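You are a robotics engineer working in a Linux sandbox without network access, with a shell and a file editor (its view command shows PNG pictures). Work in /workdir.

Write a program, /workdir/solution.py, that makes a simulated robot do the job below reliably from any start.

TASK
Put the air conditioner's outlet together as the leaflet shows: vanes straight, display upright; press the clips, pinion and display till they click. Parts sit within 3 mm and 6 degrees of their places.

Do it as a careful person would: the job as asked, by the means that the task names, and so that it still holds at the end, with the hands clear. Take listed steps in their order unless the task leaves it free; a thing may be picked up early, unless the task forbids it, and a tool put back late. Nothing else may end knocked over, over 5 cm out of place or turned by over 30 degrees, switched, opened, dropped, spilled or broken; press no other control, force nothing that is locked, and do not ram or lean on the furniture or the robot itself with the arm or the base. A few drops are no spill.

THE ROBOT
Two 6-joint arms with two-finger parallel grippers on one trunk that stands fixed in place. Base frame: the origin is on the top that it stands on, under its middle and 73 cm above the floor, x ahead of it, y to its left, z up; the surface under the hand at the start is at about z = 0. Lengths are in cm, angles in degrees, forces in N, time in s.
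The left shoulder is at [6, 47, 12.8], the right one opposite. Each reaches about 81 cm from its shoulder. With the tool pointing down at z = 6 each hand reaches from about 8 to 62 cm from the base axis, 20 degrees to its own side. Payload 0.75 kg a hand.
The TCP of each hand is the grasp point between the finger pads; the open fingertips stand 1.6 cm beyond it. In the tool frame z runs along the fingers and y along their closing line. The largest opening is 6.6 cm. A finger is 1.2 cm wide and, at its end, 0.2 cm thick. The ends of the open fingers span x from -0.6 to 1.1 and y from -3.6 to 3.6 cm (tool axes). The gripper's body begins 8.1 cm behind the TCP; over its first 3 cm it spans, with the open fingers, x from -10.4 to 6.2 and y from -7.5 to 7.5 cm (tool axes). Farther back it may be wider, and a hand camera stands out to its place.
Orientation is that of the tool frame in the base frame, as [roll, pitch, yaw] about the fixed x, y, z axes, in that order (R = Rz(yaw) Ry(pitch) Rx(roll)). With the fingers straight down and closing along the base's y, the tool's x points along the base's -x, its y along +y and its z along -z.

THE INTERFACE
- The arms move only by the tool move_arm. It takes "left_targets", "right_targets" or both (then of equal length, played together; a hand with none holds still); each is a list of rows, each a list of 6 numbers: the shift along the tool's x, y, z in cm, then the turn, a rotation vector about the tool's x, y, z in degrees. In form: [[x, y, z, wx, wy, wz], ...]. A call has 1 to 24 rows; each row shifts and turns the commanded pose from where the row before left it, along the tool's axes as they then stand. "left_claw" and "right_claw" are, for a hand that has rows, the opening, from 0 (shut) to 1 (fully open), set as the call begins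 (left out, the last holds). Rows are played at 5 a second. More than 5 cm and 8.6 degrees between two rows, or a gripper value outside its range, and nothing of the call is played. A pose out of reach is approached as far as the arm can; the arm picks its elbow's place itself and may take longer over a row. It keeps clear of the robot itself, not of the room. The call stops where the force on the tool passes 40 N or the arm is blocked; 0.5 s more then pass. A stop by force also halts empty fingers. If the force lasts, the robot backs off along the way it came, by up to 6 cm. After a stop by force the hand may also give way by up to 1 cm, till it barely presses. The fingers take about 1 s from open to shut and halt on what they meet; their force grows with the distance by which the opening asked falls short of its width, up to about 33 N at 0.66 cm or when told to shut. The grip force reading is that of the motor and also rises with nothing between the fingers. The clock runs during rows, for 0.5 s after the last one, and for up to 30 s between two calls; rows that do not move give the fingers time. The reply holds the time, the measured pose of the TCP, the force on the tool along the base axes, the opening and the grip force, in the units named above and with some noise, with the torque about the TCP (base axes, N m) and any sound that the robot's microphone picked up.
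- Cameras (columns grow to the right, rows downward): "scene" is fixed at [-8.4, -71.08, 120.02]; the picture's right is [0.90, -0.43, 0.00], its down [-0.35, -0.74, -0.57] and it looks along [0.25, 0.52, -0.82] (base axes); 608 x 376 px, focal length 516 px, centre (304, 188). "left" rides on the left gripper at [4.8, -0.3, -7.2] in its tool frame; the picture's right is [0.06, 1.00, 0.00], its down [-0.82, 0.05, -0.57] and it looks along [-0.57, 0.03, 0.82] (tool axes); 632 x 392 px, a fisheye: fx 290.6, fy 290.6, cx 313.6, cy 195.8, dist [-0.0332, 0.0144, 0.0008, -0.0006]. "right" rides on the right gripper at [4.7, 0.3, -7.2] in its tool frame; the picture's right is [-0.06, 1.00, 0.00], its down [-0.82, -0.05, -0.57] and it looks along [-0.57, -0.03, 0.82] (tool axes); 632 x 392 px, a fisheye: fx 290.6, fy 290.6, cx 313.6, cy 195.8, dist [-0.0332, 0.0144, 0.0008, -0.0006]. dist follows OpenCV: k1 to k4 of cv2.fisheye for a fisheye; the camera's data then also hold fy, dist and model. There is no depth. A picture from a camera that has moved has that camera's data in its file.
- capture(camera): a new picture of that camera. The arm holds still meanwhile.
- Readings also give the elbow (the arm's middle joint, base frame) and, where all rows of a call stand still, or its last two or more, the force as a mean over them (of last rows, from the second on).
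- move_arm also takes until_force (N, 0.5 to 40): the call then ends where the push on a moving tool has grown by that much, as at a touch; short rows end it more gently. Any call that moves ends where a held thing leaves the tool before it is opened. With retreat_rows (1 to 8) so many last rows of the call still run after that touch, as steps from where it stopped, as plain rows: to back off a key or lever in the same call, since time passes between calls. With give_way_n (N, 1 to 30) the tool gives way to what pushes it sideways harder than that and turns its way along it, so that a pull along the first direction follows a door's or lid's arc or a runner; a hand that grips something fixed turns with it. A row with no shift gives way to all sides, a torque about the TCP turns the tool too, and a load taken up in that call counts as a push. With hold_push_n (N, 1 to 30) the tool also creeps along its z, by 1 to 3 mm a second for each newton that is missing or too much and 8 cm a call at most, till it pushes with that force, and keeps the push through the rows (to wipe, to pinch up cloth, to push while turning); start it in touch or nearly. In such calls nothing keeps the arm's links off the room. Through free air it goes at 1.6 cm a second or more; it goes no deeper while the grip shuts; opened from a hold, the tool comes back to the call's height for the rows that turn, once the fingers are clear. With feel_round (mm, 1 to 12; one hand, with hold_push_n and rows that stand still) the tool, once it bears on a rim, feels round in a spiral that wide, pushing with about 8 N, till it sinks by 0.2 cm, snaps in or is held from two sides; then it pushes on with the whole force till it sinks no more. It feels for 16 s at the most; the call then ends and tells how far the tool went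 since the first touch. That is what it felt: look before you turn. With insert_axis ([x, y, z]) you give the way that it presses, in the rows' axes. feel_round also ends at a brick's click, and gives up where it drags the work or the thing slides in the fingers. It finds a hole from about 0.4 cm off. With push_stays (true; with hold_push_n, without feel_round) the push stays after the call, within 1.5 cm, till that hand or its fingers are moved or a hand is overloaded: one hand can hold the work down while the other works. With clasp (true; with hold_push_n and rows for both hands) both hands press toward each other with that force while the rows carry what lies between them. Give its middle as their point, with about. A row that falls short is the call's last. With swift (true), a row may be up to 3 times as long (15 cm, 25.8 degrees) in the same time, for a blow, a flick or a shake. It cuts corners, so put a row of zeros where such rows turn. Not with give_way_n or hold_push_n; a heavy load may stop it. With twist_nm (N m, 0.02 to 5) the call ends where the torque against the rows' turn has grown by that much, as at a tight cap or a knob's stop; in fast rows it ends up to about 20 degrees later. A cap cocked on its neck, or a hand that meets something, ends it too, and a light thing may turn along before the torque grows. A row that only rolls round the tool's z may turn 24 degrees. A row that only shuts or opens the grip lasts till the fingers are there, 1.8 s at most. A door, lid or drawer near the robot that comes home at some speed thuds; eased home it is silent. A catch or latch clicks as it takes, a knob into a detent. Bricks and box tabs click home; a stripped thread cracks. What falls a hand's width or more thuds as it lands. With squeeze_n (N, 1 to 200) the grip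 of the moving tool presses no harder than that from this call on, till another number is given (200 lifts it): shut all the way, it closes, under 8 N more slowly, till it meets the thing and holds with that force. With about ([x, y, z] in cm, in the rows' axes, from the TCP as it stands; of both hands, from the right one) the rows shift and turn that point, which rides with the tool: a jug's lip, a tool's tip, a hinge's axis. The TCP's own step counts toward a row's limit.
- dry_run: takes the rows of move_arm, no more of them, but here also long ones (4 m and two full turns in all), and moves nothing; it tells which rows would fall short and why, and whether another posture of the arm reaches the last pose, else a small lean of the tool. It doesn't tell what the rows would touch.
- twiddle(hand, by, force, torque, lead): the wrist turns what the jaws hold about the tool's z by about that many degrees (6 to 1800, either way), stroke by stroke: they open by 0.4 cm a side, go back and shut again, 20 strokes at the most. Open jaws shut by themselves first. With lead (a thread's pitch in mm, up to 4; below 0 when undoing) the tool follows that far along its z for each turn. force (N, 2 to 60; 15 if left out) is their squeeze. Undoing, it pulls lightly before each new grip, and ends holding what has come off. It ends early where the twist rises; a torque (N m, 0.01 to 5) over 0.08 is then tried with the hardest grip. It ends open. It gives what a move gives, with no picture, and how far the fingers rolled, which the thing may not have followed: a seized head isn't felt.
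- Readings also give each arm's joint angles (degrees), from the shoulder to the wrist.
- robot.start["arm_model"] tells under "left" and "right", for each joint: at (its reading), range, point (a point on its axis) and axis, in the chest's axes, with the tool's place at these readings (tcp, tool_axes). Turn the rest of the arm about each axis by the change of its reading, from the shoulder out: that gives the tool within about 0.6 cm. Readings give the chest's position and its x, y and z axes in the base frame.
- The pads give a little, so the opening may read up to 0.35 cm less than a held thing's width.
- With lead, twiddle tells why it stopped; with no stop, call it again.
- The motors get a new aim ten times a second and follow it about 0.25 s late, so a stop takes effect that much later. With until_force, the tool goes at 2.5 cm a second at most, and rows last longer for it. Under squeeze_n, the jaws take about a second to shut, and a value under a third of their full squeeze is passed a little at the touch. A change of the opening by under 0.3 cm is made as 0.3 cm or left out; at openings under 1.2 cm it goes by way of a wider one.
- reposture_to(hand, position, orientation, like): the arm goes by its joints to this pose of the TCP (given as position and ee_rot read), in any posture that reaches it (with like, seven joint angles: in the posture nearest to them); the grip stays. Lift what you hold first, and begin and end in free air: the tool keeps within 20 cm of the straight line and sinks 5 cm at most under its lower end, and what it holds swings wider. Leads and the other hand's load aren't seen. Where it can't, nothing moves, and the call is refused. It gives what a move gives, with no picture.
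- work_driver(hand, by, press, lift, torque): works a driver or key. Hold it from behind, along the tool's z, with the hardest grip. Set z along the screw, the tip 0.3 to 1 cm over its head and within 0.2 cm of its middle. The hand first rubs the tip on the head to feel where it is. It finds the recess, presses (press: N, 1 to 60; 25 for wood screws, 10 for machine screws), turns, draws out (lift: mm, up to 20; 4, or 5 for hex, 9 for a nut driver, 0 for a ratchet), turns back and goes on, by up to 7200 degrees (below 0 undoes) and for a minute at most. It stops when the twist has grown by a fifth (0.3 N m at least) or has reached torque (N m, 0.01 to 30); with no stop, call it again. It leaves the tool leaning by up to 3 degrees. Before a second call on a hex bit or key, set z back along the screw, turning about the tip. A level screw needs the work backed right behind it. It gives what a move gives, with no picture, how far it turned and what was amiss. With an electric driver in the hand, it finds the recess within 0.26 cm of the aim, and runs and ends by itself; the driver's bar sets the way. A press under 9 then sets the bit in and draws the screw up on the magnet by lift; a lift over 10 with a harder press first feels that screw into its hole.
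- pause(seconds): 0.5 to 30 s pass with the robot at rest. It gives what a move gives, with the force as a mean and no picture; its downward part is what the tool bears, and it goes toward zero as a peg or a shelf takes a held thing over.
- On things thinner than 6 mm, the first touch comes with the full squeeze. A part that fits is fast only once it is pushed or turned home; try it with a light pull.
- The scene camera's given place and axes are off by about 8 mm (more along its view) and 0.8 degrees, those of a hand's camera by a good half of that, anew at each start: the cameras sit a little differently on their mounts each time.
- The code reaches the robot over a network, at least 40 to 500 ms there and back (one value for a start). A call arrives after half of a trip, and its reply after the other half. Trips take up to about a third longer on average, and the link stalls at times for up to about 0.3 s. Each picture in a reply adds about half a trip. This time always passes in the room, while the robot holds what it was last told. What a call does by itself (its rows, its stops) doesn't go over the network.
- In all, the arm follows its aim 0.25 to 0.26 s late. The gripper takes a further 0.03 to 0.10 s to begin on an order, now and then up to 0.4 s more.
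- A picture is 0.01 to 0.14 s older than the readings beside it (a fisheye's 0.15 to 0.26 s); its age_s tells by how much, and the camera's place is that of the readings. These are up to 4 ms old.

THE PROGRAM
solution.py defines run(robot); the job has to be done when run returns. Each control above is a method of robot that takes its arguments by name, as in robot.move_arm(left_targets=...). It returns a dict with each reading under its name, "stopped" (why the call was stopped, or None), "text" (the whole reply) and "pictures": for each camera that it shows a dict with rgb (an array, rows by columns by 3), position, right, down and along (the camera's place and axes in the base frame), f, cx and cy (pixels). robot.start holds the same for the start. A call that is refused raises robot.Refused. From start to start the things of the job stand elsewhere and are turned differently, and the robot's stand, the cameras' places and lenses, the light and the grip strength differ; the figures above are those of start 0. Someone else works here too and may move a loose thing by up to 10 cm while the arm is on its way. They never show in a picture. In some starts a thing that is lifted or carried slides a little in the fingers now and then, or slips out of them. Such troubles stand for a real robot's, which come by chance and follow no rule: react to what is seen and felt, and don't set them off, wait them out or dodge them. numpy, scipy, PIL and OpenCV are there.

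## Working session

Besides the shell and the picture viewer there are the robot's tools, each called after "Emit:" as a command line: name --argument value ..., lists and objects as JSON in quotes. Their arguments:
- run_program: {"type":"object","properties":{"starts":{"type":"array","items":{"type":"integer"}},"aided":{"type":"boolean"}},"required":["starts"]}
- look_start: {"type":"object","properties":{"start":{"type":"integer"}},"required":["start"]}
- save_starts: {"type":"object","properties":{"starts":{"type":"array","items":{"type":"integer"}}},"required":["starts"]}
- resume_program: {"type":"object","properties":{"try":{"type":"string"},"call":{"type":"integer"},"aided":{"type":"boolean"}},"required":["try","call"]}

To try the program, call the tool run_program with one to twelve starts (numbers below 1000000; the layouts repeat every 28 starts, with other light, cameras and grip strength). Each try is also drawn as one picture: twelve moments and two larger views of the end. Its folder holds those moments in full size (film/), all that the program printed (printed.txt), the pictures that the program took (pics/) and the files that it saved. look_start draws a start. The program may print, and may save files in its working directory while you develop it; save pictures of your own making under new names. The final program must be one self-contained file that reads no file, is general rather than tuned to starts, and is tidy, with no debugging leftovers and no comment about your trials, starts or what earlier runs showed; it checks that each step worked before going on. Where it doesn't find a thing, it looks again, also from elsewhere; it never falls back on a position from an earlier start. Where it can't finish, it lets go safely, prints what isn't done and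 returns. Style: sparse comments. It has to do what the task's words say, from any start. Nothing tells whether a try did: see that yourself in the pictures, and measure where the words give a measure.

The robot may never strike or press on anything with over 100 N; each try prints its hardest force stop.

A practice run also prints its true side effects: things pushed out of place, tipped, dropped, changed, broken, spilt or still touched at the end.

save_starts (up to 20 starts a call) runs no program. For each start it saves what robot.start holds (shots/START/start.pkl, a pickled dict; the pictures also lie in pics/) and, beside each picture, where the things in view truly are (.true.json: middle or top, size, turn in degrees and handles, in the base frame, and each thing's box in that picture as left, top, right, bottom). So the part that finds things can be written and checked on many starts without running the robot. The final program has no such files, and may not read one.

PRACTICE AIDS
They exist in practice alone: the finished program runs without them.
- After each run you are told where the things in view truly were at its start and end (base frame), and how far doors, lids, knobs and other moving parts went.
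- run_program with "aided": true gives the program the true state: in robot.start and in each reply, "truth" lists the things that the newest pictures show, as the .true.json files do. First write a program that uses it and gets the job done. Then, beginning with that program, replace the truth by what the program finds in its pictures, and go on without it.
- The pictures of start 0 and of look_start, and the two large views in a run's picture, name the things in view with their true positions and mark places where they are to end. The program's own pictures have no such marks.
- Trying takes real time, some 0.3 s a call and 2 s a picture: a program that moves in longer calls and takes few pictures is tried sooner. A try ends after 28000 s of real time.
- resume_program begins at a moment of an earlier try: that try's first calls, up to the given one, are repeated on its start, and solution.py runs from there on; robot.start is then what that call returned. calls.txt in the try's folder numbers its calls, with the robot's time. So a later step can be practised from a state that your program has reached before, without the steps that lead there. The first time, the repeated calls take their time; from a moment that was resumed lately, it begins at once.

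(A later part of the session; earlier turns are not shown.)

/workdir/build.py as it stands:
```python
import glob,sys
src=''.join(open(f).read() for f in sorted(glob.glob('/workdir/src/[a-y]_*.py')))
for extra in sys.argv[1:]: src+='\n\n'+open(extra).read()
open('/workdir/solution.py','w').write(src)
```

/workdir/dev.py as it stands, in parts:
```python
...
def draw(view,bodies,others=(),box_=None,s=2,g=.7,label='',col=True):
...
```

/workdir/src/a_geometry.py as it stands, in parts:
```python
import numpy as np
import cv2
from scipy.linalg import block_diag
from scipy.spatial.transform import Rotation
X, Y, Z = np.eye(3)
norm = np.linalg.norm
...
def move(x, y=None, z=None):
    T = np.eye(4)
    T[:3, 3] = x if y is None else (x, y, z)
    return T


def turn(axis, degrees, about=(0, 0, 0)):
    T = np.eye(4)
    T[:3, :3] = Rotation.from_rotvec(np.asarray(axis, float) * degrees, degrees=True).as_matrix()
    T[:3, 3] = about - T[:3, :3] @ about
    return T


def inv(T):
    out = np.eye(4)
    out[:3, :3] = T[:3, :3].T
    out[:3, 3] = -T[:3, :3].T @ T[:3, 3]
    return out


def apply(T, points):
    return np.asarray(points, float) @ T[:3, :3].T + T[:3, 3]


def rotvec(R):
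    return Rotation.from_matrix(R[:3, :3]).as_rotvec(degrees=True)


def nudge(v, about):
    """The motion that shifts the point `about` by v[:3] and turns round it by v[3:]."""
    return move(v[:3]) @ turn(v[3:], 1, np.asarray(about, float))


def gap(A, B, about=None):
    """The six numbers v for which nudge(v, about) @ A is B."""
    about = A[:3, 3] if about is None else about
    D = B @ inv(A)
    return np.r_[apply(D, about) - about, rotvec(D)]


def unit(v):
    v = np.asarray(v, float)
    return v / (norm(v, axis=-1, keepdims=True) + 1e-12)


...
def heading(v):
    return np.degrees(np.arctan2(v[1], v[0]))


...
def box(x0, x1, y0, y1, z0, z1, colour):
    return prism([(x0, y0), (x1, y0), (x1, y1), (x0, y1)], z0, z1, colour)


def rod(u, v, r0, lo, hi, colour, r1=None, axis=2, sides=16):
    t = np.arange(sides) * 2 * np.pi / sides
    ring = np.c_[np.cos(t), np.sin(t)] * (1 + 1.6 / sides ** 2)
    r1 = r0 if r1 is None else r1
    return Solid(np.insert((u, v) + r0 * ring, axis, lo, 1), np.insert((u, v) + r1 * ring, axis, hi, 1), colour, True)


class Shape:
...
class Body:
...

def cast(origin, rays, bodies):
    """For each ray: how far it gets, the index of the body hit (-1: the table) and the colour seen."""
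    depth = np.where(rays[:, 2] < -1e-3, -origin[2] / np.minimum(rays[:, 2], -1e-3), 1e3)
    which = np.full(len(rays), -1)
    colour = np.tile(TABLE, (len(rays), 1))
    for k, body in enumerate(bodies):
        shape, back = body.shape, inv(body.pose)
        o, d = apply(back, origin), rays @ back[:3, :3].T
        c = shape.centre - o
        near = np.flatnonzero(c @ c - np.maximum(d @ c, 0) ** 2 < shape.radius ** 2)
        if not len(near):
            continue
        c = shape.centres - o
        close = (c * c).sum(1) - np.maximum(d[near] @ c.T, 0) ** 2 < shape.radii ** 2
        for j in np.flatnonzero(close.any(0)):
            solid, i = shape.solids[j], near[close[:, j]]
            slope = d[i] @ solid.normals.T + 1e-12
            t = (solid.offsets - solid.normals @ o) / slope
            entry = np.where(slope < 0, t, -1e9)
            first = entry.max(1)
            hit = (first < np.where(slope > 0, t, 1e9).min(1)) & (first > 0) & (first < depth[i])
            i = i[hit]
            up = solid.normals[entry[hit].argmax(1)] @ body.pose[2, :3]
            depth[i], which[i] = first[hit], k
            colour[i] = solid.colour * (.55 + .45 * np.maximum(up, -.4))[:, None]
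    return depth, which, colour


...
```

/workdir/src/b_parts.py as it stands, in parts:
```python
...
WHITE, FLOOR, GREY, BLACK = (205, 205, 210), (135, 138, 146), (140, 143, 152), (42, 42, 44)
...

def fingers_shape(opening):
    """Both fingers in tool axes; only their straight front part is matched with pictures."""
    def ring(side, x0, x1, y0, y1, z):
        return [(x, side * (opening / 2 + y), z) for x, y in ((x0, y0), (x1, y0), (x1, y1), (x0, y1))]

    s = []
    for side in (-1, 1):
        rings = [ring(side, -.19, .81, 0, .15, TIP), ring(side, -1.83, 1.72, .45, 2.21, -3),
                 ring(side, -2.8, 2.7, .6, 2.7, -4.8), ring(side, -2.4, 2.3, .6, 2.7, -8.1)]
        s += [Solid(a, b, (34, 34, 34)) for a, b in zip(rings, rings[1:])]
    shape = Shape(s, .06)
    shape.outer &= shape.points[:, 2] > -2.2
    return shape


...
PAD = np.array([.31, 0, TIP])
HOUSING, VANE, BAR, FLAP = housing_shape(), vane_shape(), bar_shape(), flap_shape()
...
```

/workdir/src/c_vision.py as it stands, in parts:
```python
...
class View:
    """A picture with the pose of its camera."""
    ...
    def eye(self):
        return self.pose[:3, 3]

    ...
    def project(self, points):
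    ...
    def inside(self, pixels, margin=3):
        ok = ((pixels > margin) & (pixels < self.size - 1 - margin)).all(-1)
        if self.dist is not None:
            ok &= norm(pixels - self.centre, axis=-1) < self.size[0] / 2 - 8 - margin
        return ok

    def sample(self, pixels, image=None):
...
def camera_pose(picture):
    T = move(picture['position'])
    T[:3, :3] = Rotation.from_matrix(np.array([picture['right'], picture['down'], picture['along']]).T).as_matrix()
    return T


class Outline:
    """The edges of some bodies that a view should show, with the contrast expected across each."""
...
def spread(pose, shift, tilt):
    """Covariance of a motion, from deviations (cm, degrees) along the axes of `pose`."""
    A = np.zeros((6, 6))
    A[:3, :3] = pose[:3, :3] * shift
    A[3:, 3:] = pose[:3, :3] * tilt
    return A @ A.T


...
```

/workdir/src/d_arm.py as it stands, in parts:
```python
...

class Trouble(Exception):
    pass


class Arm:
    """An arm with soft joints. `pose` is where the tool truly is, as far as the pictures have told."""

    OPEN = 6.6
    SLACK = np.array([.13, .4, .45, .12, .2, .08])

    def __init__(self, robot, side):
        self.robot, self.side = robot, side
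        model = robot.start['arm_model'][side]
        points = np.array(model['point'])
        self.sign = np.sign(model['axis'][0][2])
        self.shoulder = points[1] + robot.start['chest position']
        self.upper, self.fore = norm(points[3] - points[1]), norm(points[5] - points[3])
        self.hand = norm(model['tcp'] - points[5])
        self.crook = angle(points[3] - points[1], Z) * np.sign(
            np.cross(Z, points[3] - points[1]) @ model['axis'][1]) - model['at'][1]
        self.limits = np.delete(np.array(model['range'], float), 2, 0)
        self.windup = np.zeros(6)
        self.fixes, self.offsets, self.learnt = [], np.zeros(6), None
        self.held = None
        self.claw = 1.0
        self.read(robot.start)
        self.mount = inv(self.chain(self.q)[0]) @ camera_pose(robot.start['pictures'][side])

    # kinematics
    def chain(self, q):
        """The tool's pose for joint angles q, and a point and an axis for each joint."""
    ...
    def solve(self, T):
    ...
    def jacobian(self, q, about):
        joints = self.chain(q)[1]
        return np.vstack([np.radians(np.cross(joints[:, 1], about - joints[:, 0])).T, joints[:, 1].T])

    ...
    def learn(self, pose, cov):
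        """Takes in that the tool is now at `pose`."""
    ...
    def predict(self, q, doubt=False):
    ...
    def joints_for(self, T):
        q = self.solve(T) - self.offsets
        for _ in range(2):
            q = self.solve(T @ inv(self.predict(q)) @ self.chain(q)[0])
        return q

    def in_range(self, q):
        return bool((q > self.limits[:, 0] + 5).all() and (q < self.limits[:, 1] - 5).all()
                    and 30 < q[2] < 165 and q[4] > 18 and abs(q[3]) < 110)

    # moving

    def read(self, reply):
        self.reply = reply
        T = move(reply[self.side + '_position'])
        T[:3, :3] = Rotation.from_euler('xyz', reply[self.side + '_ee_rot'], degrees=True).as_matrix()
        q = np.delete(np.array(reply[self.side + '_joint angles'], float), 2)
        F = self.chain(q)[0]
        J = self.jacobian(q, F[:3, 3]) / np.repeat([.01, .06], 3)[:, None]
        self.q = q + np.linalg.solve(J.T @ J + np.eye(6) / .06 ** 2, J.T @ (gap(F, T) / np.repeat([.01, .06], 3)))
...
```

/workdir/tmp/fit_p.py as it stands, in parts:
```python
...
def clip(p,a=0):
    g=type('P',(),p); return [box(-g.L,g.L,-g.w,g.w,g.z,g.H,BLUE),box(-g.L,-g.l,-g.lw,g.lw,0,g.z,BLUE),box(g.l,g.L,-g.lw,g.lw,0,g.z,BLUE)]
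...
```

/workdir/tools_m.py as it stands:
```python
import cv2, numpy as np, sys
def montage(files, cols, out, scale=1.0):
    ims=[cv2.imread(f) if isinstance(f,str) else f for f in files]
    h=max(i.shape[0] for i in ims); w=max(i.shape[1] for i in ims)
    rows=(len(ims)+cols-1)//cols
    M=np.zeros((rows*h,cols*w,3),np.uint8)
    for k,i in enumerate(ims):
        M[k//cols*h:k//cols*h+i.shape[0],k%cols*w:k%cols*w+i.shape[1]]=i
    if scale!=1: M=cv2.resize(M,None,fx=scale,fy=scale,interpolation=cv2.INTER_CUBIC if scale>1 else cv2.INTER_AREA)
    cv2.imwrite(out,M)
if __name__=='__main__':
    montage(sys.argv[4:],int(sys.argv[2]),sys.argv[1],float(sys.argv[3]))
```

View /workdir/tmp/m.png

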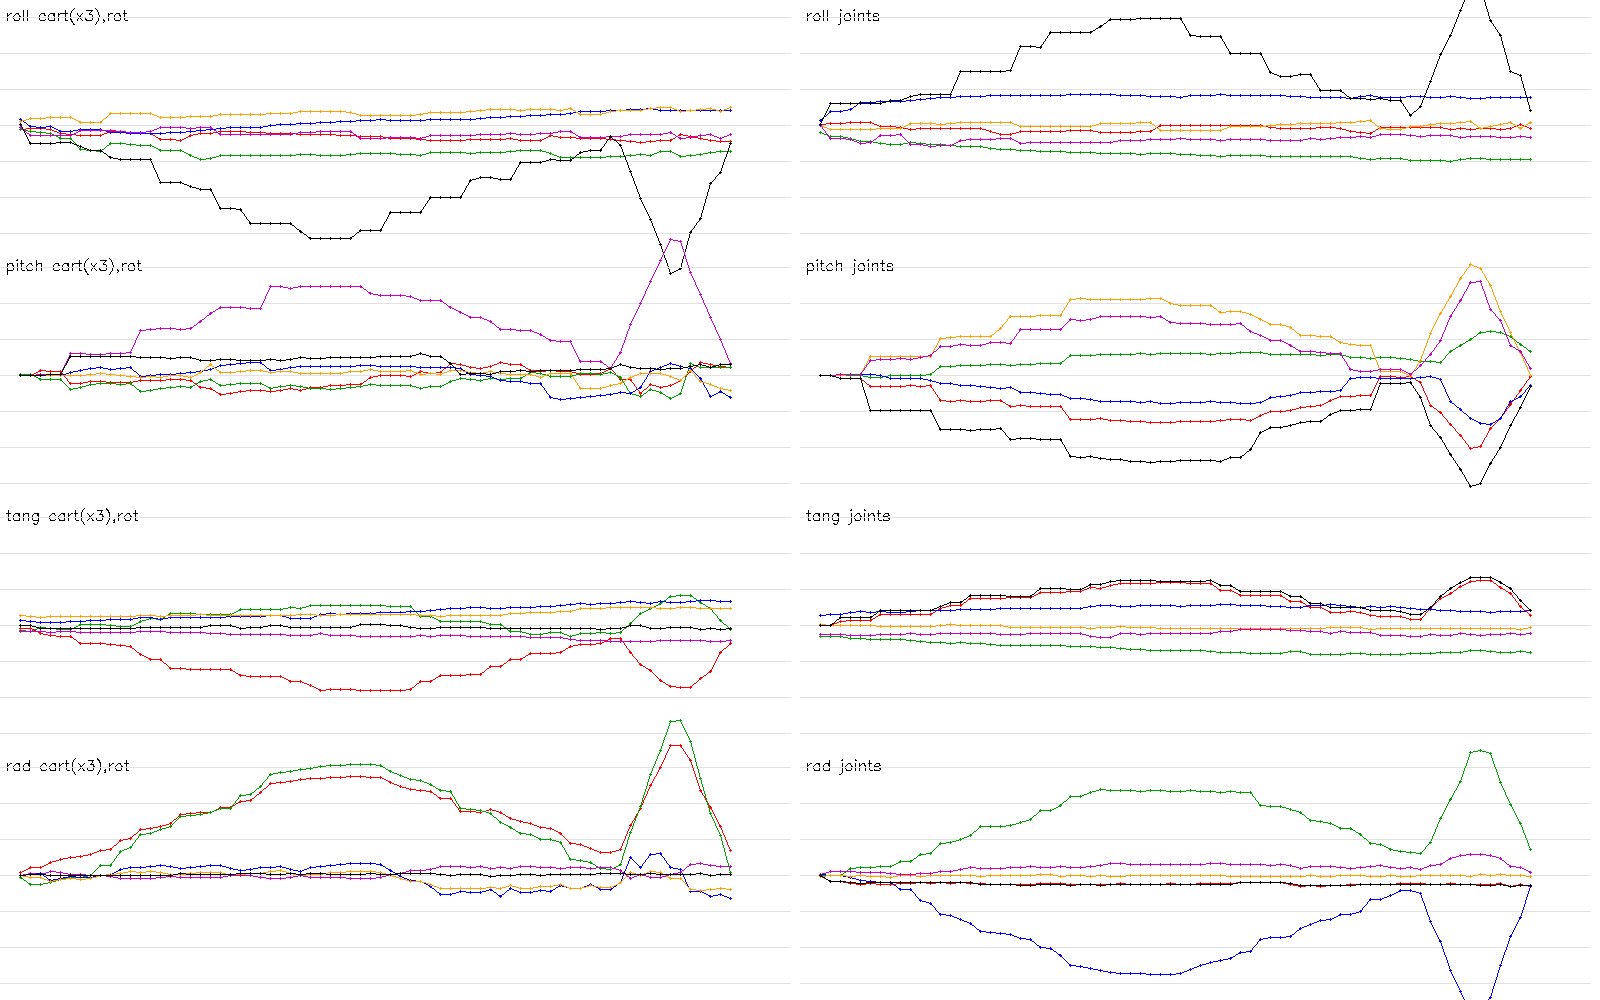

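```bash
cd /workdir && python3 - <<'E'
import cv2,numpy as np,glob
from tools_m import montage
fs=sorted(glob.glob('runs/008_start0/pics/0*.png'))[3:]
print(len(fs),[f[-14:] for f in fs])
ims=[(255*(cv2.imread(f)/255.)**.55).astype(np.uint8) for f in fs]
montage(ims[-9:],3,'tmp/m.png',.9)
E
```

```text
26 ['/005_right.png', '/007_right.png', '/009_right.png', '/012_right.png', '/014_right.png', '/016_right.png', '/019_right.png', '/022_right.png', 's/027_left.png', 's/029_left.png', 's/032_left.png', 's/034_left.png', 's/036_left.png', 's/039_left.png', 's/041_left.png', 's/044_left.png', '/050_right.png', '/053_right.png', '/055_right.png', '/058_right.png', '/060_right.png', '/063_right.png', '/065_right.png', '/069_right.png', '/072_right.png', '/074_right.png']
```

View /workdir/tmp/m.png

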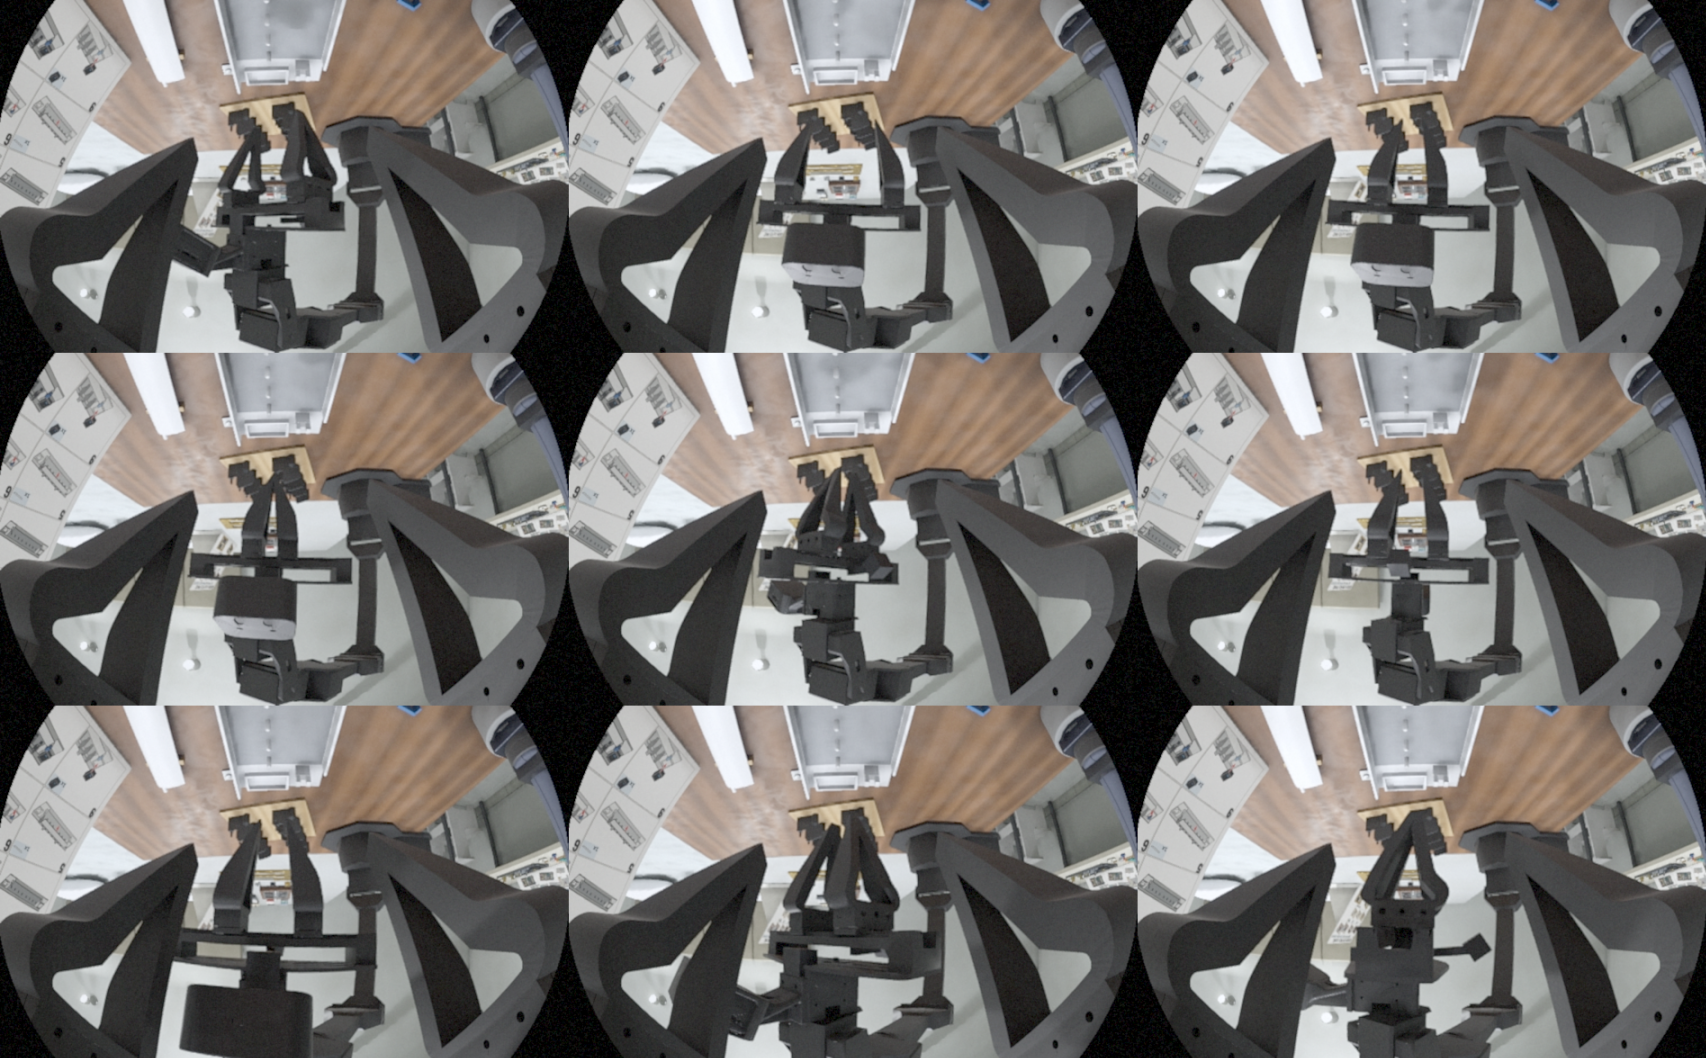

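```bash
cd /workdir && python3 - <<'E'
s=open('src/d_arm.py').read()
head=s[:s.index("    # moving\n")]
head=head.replace("    SLACK = np.array([.13, .4, .45, .12, .2, .08])\n","")
head=head.replace("        self.windup = np.zeros(6)\n","")
head=head.replace("""        self.held = None
        self.claw = 1.0
        self.read(robot.start)
        self.mount = inv(self.chain(self.q)[0]) @ camera_pose(robot.start['pictures'][side])
""","""        self.held, self.grip = None, None
        self.read(robot.start)
        self.aim = self.q + self.slack(self.q).mean(0)
        self.mount = self.told_mount = inv(self.chain(self.q)[0]) @ camera_pose(robot.start['pictures'][side])
""")
tail='''    def bearing(self, point):
        return heading(point[:2] - self.shoulder[:2])

    # moving

    def read(self, reply):
        self.reply = reply
        T = move(reply[self.side + '_position'])
        T[:3, :3] = Rotation.from_euler('xyz', reply[self.side + '_ee_rot'], degrees=True).as_matrix()
        q = np.delete(np.array(reply[self.side + '_joint angles'], float), 2)
        F = self.chain(q)[0]
        scale = np.repeat([.01, .06], 3)
        J = self.jacobian(q, F[:3, 3]) / scale[:, None]
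        self.q = q + np.linalg.solve(J.T @ J + np.eye(6) / .06 ** 2, J.T @ (gap(F, T) / scale))
        self.pose = self.predict(self.q)
        self.width = reply[self.side + '_gripper_width']
        self.force = np.array(reply.get(self.side + '_mean force', reply[self.side + '_ft_force']), float)

    def slack(self, q):
        """How far each joint's aim lies from it while its angle shrinks, and while it grows."""
        reach = self.upper * np.sin(np.radians(q[1] + self.crook)) + self.fore * np.sin(np.radians(q[1] + q[2]))
        return np.array([[-.08, -.038 * reach, -.66, -.08, -.1, -.05], [.08, -.007 * reach, 0, .08, .1, .05]])

    def rows(self, poses, pace=1.0):
        rows = []
        for A, B in zip(poses, poses[1:]):
            D = inv(A) @ B
            n = int(max(norm(D[:3, 3]) / 4.9, norm(rotvec(D)) / 8.5) / pace) + 1
            for i in range(n):
                shift = turn(rotvec(D), -i / n)[:3, :3] @ D[:3, 3] / n
                rows.append([float(v) for v in (*shift, *rotvec(D) / n)])
        return rows

    def send(self, rows, aim, free=True, **options):
        """Plays rows that end at the joint aims `aim`. Returns why they stopped, if they did."""
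        for i in range(0, len(rows), 24):
            self.read(self.robot.move_arm(**{self.side + '_targets': rows[i:i + 24]}, **options))
            if self.reply['stopped']:
                self.aim = self.q
                return self.reply['stopped']
        self.aim = self.q + np.clip(aim - self.q, *self.slack(self.q) + [[-.3], [.3]]) if free else aim

    def play(self, path, pace=1.0, **options):
        """Follows a list of joint angles, taking up each joint's slack."""
        aims, last = [self.aim], self.q
        lag = np.clip(self.aim - self.q, *self.slack(self.q))
        for q in path:
            lag = np.clip(lag + 8 * (q - last), *self.slack(q))
            aims.append(q + lag)
            last = q
        return self.send(self.rows([self.chain(q)[0] for q in aims], pace) + [STILL], aims[-1], **options)

    def line(self, T, step=1.0, start=None):
        """Joint angles along the straight way to T."""
        start = self.pose if start is None else start
        v = gap(start, T)
        n = int(max(norm(v[:3]) / step, norm(v[3:]) / (3 * step))) + 1
        return [self.joints_for(nudge(v * (i + 1) / n, start[:3, 3]) @ start) for i in range(n)]

    def slide(self, shifts, still=1, free=False, **options):
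        """Shifts the aim by these vectors and leaves its orientation alone."""
        here = self.chain(self.joints_for(self.pose))[0]
        M = np.array([(inv(here) @ self.chain(self.joints_for(move(e / 2) @ self.pose))[0])[:3, 3] * 2 for e in (X, Y, Z)])
        steps = np.array(shifts, float) @ M
        rows = [[float(v) for v in (*step, 0, 0, 0)] for step in steps] + [STILL] * still
        return self.send(rows, self.solve(self.chain(self.aim)[0] @ move(steps.sum(0))), free, **options)

    def align(self, T, point=PAD, within=.04, turned=.6, tries=5):
        """Brings the tool's `point` over its place at T. The same way down each time makes the slack repeat."""
        side = .2 * apply(turn(Z, self.bearing(T[:3, 3])), Y)
        for i in range(tries + 1):
            miss = gap(self.pose, T, apply(self.pose, point))
            straight = abs(miss[5]) < turned * (1 + i / 4) and norm(miss[3:5]) < 1 + i / 4
            if straight and norm(miss[:2]) < within * (1 + i / 4) and abs(miss[2]) < .2:
                return True
            if i == tries:
                return False
            if straight and norm(miss[:3]) < 1:
                self.slide([2.2 * Z + miss[:3] + side, 0 * Z, -.8 * Z - side, -.6 * Z, -.4 * Z, -.25 * Z, -.15 * Z], free=True)
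            else:
                above = move(.9 * Z + side) @ T
                self.play(self.line(above, 1.5) + self.line(T, .25, above))

    def set_fingers(self, opening, squeeze=200):
        rows = [STILL] * int(3 + abs(opening - self.width) / 1.2)
        claw = float(np.clip(opening / self.OPEN, 0, 1))
        self.send(rows, self.aim, False, squeeze_n=squeeze, **{self.side + '_claw': claw})

    def capture(self):
        picture = self.robot.capture(camera=self.side)['pictures'][self.side]
        self.q = self.solve(camera_pose(picture) @ inv(self.told_mount))
        self.pose = self.predict(self.q)
        return View(picture, self.pose @ self.mount)
'''
head=head.replace("class Trouble(Exception):","STILL = [0.0] * 6\n\n\nclass Trouble(Exception):")
open('src/d_arm.py','w').write(head+tail)
s=open('src/b_parts.py').read()
s=s.replace("def fingers_shape(opening):","@lru_cache(40)\ndef fingers_shape(opening):")
s+='''PALM = Shape([box(-2.4, 2.4, -7.5, 7.5, -11.1, -8.1, BLACK), box(-10.4, 6.2, -3.5, 3.5, -14, -8.1, BLACK),
              box(3.8, 6, -1.5, 1.5, -8.1, -7, BLACK), box(-5, 5, -5, 5, -23, -11.1, BLACK)], .7)
POLE = Shape([rod(0, 0, 4.6, 0, 4.5, BLACK), rod(0, 0, 2.4, 4.5, 60, BLACK)], .7)
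'''
open('src/b_parts.py','w').write(s)
s=open('src/a_geometry.py').read()
s=s.replace("import numpy as np\nimport cv2\n","from functools import lru_cache\n\nimport cv2\nimport numpy as np\n")
s=s.replace('''def cast(origin''','''def clearance(ours, theirs, reach=2.0):
    """The least distance between two sets of bodies, capped at `reach`."""
    least = reach
    for a in ours:
        for b in theirs:
            if norm(a.middle - b.middle) < a.shape.radius + b.shape.radius + reach:
                for one, other in ((a, b), (b, a)):
                    least = min(least, one.distance(apply(other.pose, other.shape.points[::2]), reach).min())
    return least


def lowest(bodies):
    return min(apply(b.pose, b.shape.corners)[:, 2].min() for b in bodies)


def cast(origin''')
open('src/a_geometry.py','w').write(s)
E
cat > src/e_bench.py <<'E'


# ---------------------------------------------------------------- the bench: moving about and looking

def facing(yaw, lean=0.0):
    """Fingers down, then tipped by `lean` toward the heading `yaw`; the camera rides on the near side."""
    return turn(Z, yaw) @ turn(Y, 180 - lean)


def hand(pose, opening):
    return [Body(fingers_shape(round(opening, 2)), pose), Body(PALM, pose)]


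class Bench:
    def __init__(self, robot):
        self.robot = robot
        self.left, self.right = self.arms = Arm(robot, 'left'), Arm(robot, 'right')
        self.housing = None
        self.fixtures = [Body(POLE, np.eye(4))]
        self.parts = []

    def things(self, but=None):
        held = [arm.held for arm in self.arms]
        parts = [p for p in self.parts if p.pose is not None and p is not but and p not in held]
        return parts + self.fixtures + ([self.housing] if self.housing else [])

    def load(self, arm, pose=None):
        pose = arm.pose if pose is None else pose
        return [Body(arm.held.shape, pose @ arm.grip)] if arm.held else []

    def room(self, arm, pose, opening=None):
        """How far the hand at `pose`, and what it holds, stay from everything else."""
        ours = hand(pose, round(arm.width if opening is None else opening)) + self.load(arm, pose)
        return min(lowest(ours), clearance(ours, self.things(), 3.0))

    def reaches(self, arm, pose):
        q = arm.joints_for(pose)
        return arm.in_range(q) and norm(arm.predict(q)[:3, 3] - pose[:3, 3]) < .2

    def swing(self, arm, A, B):
        """Joint angles for a way round the arm's own base, from pose A to pose B."""
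        def polar(T):
            q = arm.joints_for(T)
            wrist = arm.chain(q)[1][4, 0] - arm.shoulder
            return np.r_[q[0], norm(wrist[:2]), wrist[2], q[3:]], q

        (a, qa), (b, qb) = polar(A), polar(B)
        n = int(max(abs(qa - qb).max() / 7, norm(A[:3, 3] - B[:3, 3]) / 3)) + 2
        path = []
        for t in (1 - np.cos(np.linspace(0, np.pi, n + 1)[1:])) / 4 + np.linspace(0, .5, n + 1)[1:]:
            p = a + t * (b - a)
            q = arm.solve(move(arm.shoulder + (p[1], 0, p[2] - arm.hand)) @ facing(0))
            path.append(np.r_[p[0], q[1:3], p[3:]])
        return path

    def routes(self, arm, goal):
        def raised(T, height):
            low = lowest(hand(T, round(arm.width)) + self.load(arm, T))
            return move(0, 0, max(height - low, 0)) @ T

        yield self.swing(arm, arm.pose, goal)
        for via in ([], [self.rest(arm)]):
            for height in (5.5, 9, 13):
                A, B = raised(arm.pose, height), raised(goal, height)
                legs = [self.swing(arm, a, b) for a, b in zip([A, *via], [*via, B])]
                yield arm.line(A, 2) + sum(legs, []) + arm.line(goal, 1.5, B)

    def travel(self, arm, goal):
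        """Moves the hand to `goal` by the first way that keeps clear of things and of the robot."""
        ends = [(T[:3, 3], self.room(arm, T)) for T in (arm.pose, goal)]

        def clear(q):
            T = arm.predict(q)
            wanted = min([2.5] + [room - .15 + .4 * norm(T[:2, 3] - p[:2]) for p, room in ends])
            return q[4] > 8 and self.room(arm, T) >= wanted

        for path in self.routes(arm, goal):
            if all(clear(q) for q in path) and self.allowed(arm, path):
                if arm.play(path):
                    raise Trouble('the %s arm was stopped on its way' % arm.side)
                return
        raise Trouble('the %s arm has no free way' % arm.side)

    def allowed(self, arm, path):
        poses = [arm.chain(q)[0] for q in [arm.q, *path[:-1][::-(1 + len(path) // 20)][::-1], path[-1]]]
        rows = [[float(v) for v in (*D[:3, 3], *rotvec(D))] for D in (inv(A) @ B for A, B in zip(poses, poses[1:]))]
        return "robot's body" not in self.robot.dry_run(**{arm.side + '_targets': rows})['text']

    def rest(self, arm):
        return move(arm.shoulder + (24, 0, 5)) @ facing(0)

    def park(self, arm):
        if norm(arm.pose[:3, 3] - self.rest(arm)[:3, 3]) > 6:
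            self.travel(arm, self.rest(arm))

    def vantage(self, arm, point, distance, yaw=None, lean=0):
        """A reachable pose of the hand from which its camera has `point` in plain view."""
        radial = arm.bearing(point)
        yaw = radial if yaw is None else yaw
        for extra in (0, 10, 20, 30, 40):
            for swerve in (0, 30, -30, 60, -60, 90, -90):
                T = turn(apply(turn(Z, radial), Y), -extra) @ facing(yaw + swerve, lean)
                T = move(point - apply(T, arm.mount[:3, 3] + distance * unit((-.25, 0, 1)))) @ T
                if self.reaches(arm, T) and self.room(arm, T) > 2:
                    return T
        raise Trouble('the %s camera cannot be brought over (%.0f, %.0f)' % (arm.side, *point[:2]))

    def look(self, arm):
        """A picture from the hand. Where the housing shows in it, the arm learns where it truly is."""
        view = arm.capture()
        view.covers = hand(arm.pose, arm.width)[:1] + self.load(arm)
        view.anchored = False
        if self.housing is None:
            return view
        others = [b for b in self.things() if b is not self.housing]
        if len(Outline(view, [self.housing], others)) > 150:
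            cov = arm.predict(arm.q, doubt=True) + np.diag([.06] * 3 + [.2] * 3) ** 2
            unsure = np.trace(cov[:3, :3]) > .25 ** 2
            D, support, left = fit(view, [self.housing], arm.pose[:3, 3], cov, others, tries=4 * unsure)
            if support > .62:
                arm.learn(inv(D) @ arm.pose, left)
                view.pose, view.anchored = arm.pose @ arm.mount, True
                view.covers = hand(arm.pose, arm.width)[:1] + self.load(arm)
        return view

    # calibration

    def fit_mount(self, arm):
        """Finds the camera's true place on the hand from the outline of the fingers."""
        cov = spread(np.eye(4), .35, .3)
        for opening in (6.6, 4, 2, .6, 6.6):
            arm.set_fingers(opening)
            view = arm.capture()
            view.pose = arm.mount
            fingers = hand(np.eye(4), arm.width)[:1]
            lift = move(0, 0, 100)
            view.pose, fingers[0].pose = lift @ arm.mount, lift
            D, support, left = fit(view, fingers, view.eye, cov, tries=3)
            if support > .7:
                arm.mount, cov = inv(lift) @ inv(D) @ view.pose, left + spread(np.eye(4), .01, .02)

    def spot_housing(self, view):
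        """The likeliest pose of the housing: the patch of its size that is least like the table."""
        xs, ys = np.meshgrid(np.arange(0, 50, .5), np.arange(-40, 40, .5))
        points = np.stack([xs, ys, np.ones_like(xs)], -1)
        pixels = view.project(points)
        colour = view.sample(pixels)
        hidden = cast(view.eye, unit(points.reshape(-1, 3) - view.eye), view.covers)[1].reshape(xs.shape) >= 0
        warmth = (colour[..., 0] - colour[..., 2]) / (colour[..., 0] + colour[..., 2] + 10)
        seen = view.inside(pixels) & ~hidden & (colour.mean(-1) > 45)
        cold, warm = np.percentile(warmth[seen], (8, 70))
        pale = (np.clip((cold + warm - 2 * warmth) / (warm - cold), -1, 1) * seen).astype(np.float32)
        u, v = np.meshgrid(np.arange(-12, 12.1, .5), np.arange(-25, 25.1, .5))
        best = []
        for yaw in range(-20, 21, 2):
            local = abs(np.stack([u, v, 0 * u], -1) @ turn(Z, yaw)[:3, :3])[..., :2] - HOUSING.hi[1] * Y[:2] - 6.42 * X[:2]
            kernel = np.where(local.max(-1) < 0, 1, -1.0 * (local.max(-1) < 2.5)).astype(np.float32)
            score = cv2.filter2D(pale, -1, kernel, borderType=cv2.BORDER_CONSTANT)
            i = np.unravel_index(score.argmax(), score.shape)
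            best.append((score[i], xs[i], ys[i], yaw))
        _, x, y, yaw = max(best)
        return move(x, y, 0) @ turn(Z, yaw)

    def find_housing(self, arm):
        for y, yaw, distance in ((0, 20, 32), (6, 35, 30), (-3, 5, 34), (3, 50, 28)):
            self.travel(arm, self.vantage(arm, np.array([24, -arm.sign * y, 0]), distance, arm.sign * yaw))
            view = arm.capture()
            view.covers = hand(arm.pose, arm.width)[:1]
            guess = self.spot_housing(view)
            D, support, left = fit(view, [Body(HOUSING, guess)], guess[:3, 3], spread(np.eye(4), [.8, .8, 1.2], [3, 3, 2]), tries=6)
            if support > .65:
                seen = D @ guess
                if self.housing is None:
                    self.housing = Body(HOUSING, move(*seen[:2, 3], 0) @ turn(Z, heading(seen[:3, 0])))
                arm.learn(self.housing.pose @ inv(seen) @ arm.pose, spread(np.eye(4), .15, .3))
                return
        raise Trouble('the housing was not found')

    def calibrate(self, arm):
        self.fit_mount(arm)
        arm.set_fingers(0)
        self.find_housing(arm)
        stations = [(8, 26, 20, 0), (16, 22, 70, 0), (16, 20, -20, 0), (12, 24, 40, 30), (5, 18, 110, 0), (0, 18, 60, 25),
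                    (18, 18, 20, -20), (10, 17, 0, 0)]
        for y, distance, yaw, lean in stations:
            point = apply(self.housing.pose, (0, -arm.sign * y, 0))
            self.travel(arm, self.vantage(arm, point, distance, arm.sign * yaw, lean))
            self.look(arm)
E
cat > tmp/t3.py <<'E'
import pickle,time
def run(robot):
    np.set_printoptions(suppress=True,precision=2,linewidth=170)
    b=Bench(robot); log=[]
    global fit
    fit0=fit
    def fit(view,bodies,about,cov,*a,**k):
        r=fit0(view,bodies,about,cov,*a,**k); print('   fit %.2f'%r[1],gap(np.eye(4),r[0],about)); return r
    cap=Arm.capture
    def capture(self):
        v=cap(self); log.append(dict(view=v,side=self.side,q=self.q,width=self.width,tag=tag[0])); return v
    Arm.capture=capture; tag=['cal']
    try:
        b.park(b.left)
        for arm in (b.right,b.left):
            tag[0]='cal'
            b.calibrate(arm); print(arm.side,'mount',gap(arm.told_mount,arm.mount),'offsets',arm.offsets,len(arm.fixes),'cpu',time.process_time())
            tag[0]='survey'
            pts=[(8,6),(6,-14),(14,-30),(28,-18),(40,0),(46,-18),(36,-36),(58,-30),(56,-46),(32,-50)] if arm is b.right else [(8,8),(40,14),(22,34),(36,38)]
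            b.fixtures.append(Body(Shape([box(48,49,-28,24,0,30,WHITE)],1),np.eye(4)))
            for p in pts:
                try: b.travel(arm,b.vantage(arm,np.array([*p,0.]),27,lean=10))
                except Trouble as e: print(p,e); continue
                b.look(arm)
            b.fixtures.pop()
            b.park(arm)
    finally:
        out=[]
        for l in log:
            v=l['view']; arm=getattr(b,l['side']); T=arm.predict(l['q'])
            out.append(dict(l,view=None,pic=dict(rgb=cv2.imencode('.png',v.rgb)[1],f=v.focal[0],fy=v.focal[1],cx=v.centre[0],cy=v.centre[1],dist=v.dist,model='fisheye'),tool=T,pose=T@arm.mount))
        pickle.dump(dict(H=b.housing and b.housing.pose,views=[o for o in out if o['tag']=='survey'],cal=[dict(o,pic=None) for o in out if o['tag']=='cal']),open('log.pkl','wb'))
    print('cpu',time.process_time())
E
python3 build.py tmp/t3.py
```

```text
(no output)
```

Emit:
run_program --starts '[0]'

```text
start 0: the program ran to its end; ended at 147 s after 111 calls; force stops 0; side effects: none; picture: runs/015_start0/film.png
truly, at the start (base frame, cm): air vane middle [22.9, 42.9, 3.5], turned -76.0 degrees; air vane middle [23.9, 38.8, 3.5], turned -76.0 degrees; air vane middle [24.9, 34.7, 3.5], turned -76.0 degrees; air vane middle [26.0, 30.6, 3.5], turned -76.0 degrees; air vane middle [31.4, 45.0, 3.5], turned -76.0 degrees; air vane middle [32.4, 40.9, 3.5], turned -76.0 degrees; air vane middle [33.5, 36.9, 3.5], turned -76.0 degrees; air vane middle [34.5, 32.8, 3.5], turned -76.0 degrees; link bar middle [14.5, -24.4, 1.2], turned -15.0 degrees; link bar middle [38.8, -30.8, 1.2], turned -8.0 degrees; louvre flap middle [41.8, 5.3, 1.6], turned -98.0 degrees; swing motor middle [8.5, -12.9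, 1.5], turned 8.0 degrees; bearing clip middle [38.3, -26.1, 0.6], turned -58.0 degrees; bearing clip middle [13.1, 4.2, 0.6], turned 68.0 degrees; drive pinion middle [55.0, -31.3, 0.9], turned -172.0 degrees; display module middle [32.3, -41.0, 1.1], turned 98.0 degrees
truly, at the end (base frame, cm): air vane middle [22.9, 42.9, 3.5], turned -76.0 degrees; air vane middle [23.9, 38.8, 3.5], turned -76.0 degrees; air vane middle [24.9, 34.7, 3.5], turned -76.0 degrees; air vane middle [26.0, 30.6, 3.5], turned -76.0 degrees; air vane middle [31.4, 45.0, 3.5], turned -76.0 degrees; air vane middle [32.4, 40.9, 3.5], turned -76.0 degrees; air vane middle [33.5, 36.9, 3.5], turned -76.0 degrees; air vane middle [34.5, 32.8, 3.5], turned -76.0 degrees; link bar middle [14.5, -24.4, 1.2], turned -15.0 degrees; link bar middle [38.8, -30.8, 1.2], turned -8.0 degrees; louvre flap middle [41.8, 5.3, 1.6], turned -98.0 degrees; swing motor middle [8.5, -12.9, 1.5], turned 8.0 degrees; bearing clip middle [38.3, -26.1, 0.6], turned -58.0 degrees; bearing clip middle [13.1, 4.2, 0.6], turned 68.0 degrees; drive pinion middle [55.0, -31.3, 0.9], turned -172.0 degrees; display module middle [32.3, -41.0, 1.1], turned 98.0 degrees
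   fit 0.98 [ 0.02 -0.05 -0.27  0.19 -0.05 -0.07]
   fit 0.97 [ 0.01  0.02 -0.    0.09 -0.03  0.02]
   fit 0.95 [ 0.    0.01 -0.    0.07 -0.    0.02]
   fit 0.97 [-0.    0.01 -0.    0.07  0.01  0.04]
   fit 0.97 [-0.01  0.    0.    0.01 -0.    0.03]
   fit 0.79 [ 0.33 -0.75  0.33  2.35  0.81 -3.16]
   fit 0.84 [ 0.1   0.05  0.02  0.16 -0.01 -0.1 ]
   fit 0.84 [ 0.2  -0.01  0.06  0.   -0.07 -0.22]
   fit 0.85 [ 0.08 -0.05 -0.    0.03 -0.07 -0.12]
   fit 0.83 [ 0.05 -0.07 -0.02 -0.07  0.03  0.04]
   fit 0.85 [-0.1   0.06 -0.02  0.11  0.24  0.05]
   fit 0.88 [ 0.02  0.04  0.11  0.07 -0.15 -0.12]
   fit 0.82 [ 0.03 -0.    0.02  0.02  0.05 -0.06]
   fit 0.76 [-0.   -0.03  0.01 -0.02 -0.02 -0.05]
right mount [-0.02  0.    0.27 -0.44  0.07 -0.04] offsets [-0.37  0.04  0.4  -1.62  1.56 -0.9 ] 9 cpu 5.686127804
   fit 0.83 [-0.01  0.01 -0.02 -0.03  0.01  0.04]
   fit 0.84 [-0.01 -0.02 -0.01  0.01 -0.07 -0.08]
   fit 0.83 [ 0.08  0.02  0.01  0.05 -0.06 -0.15]
   fit 0.91 [ 0.01  0.02  0.02  0.05  0.05 -0.01]
(46, -18) the right arm has no free way
(36, -36) the right arm has no free way
(58, -30) the right arm has no free way
(56, -46) the right arm has no free way
(32, -50) the right arm has no free way
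   fit 0.92 [-0.17  0.27  0.39 -0.07 -0.14 -0.03]
   fit 0.96 [ 0.01 -0.02 -0.   -0.06 -0.04 -0.01]
   fit 0.97 [ 0.   -0.01 -0.   -0.04 -0.02 -0.01]
   fit 1.00 [ 0.   -0.01  0.   -0.05 -0.01 -0.03]
   fit 0.92 [-0.01 -0.    0.01 -0.03 -0.02 -0.06]
   fit 0.87 [ 0.24  0.39  0.67 -1.16 -3.24  3.13]
   fit 0.84 [-0.15  0.14 -0.04  0.17 -0.01 -0.1 ]
   fit 0.80 [-0.06 -0.06  0.06 -0.1   0.03 -0.04]
   fit 0.77 [-0.16  0.08 -0.03  0.06  0.01  0.01]
   fit 0.80 [-0.16 -0.06  0.14 -0.07 -0.16 -0.23]
   fit 0.80 [-0.05 -0.1   0.02 -0.    0.06 -0.05]
   fit 0.83 [-0.04 -0.01  0.08  0.07 -0.09 -0.09]
   fit 0.71 [-0.01 -0.02  0.    0.15  0.04  0.04]
   fit 0.75 [ 0.    0.01  0.03 -0.04 -0.06  0.03]
left mount [ 0.16 -0.22 -0.4   0.25  0.23  0.14] offsets [0.08 0.04 0.26 2.83 1.61 0.51] 9 cpu 12.233069265
   fit 0.90 [-0.06 -0.01  0.04 -0.06 -0.22  0.02]
   fit 0.79 [-0.04  0.02 -0.06  0.17 -0.05  0.01]
   fit 0.83 [ 0.01  0.02 -0.03  0.18  0.06 -0.06]
   fit 0.82 [ 0.05 -0.02 -0.01  0.09 -0.08  0.08]
cpu 13.410183394
```

```bash
cd /workdir && export OMP_NUM_THREADS=1 OPENBLAS_NUM_THREADS=1 && cat >> dev.py <<'E'
def load_views(run):
    d=pickle.load(open(f'/workdir/runs/{run}/log.pkl','rb')); out=[]
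    for l in d['views']:
        v=View(dict(l['pic'],rgb=cv2.imdecode(l['pic']['rgb'],1)),l['pose']); v.covers=hand(l['tool'],l['width'])[:1]; v.side=l['side']; v.tool=l['tool']; v.tag=l['tag']; out.append(v)
    return d['H'],out
E
python3 - <<'E'
exec(open('dev.py').read())
H,V=load_views('015_start0')
montage([draw(v,[Body(HOUSING,H)],s=1,g=1) for v in V],3,'tmp/m.png')
import glob
montage([cv2.imread(f'shots/{s}/pics/000_scene.png') for s in range(28)],5,'tmp/m2.png',.62)
E
```

```text
(no output)
```

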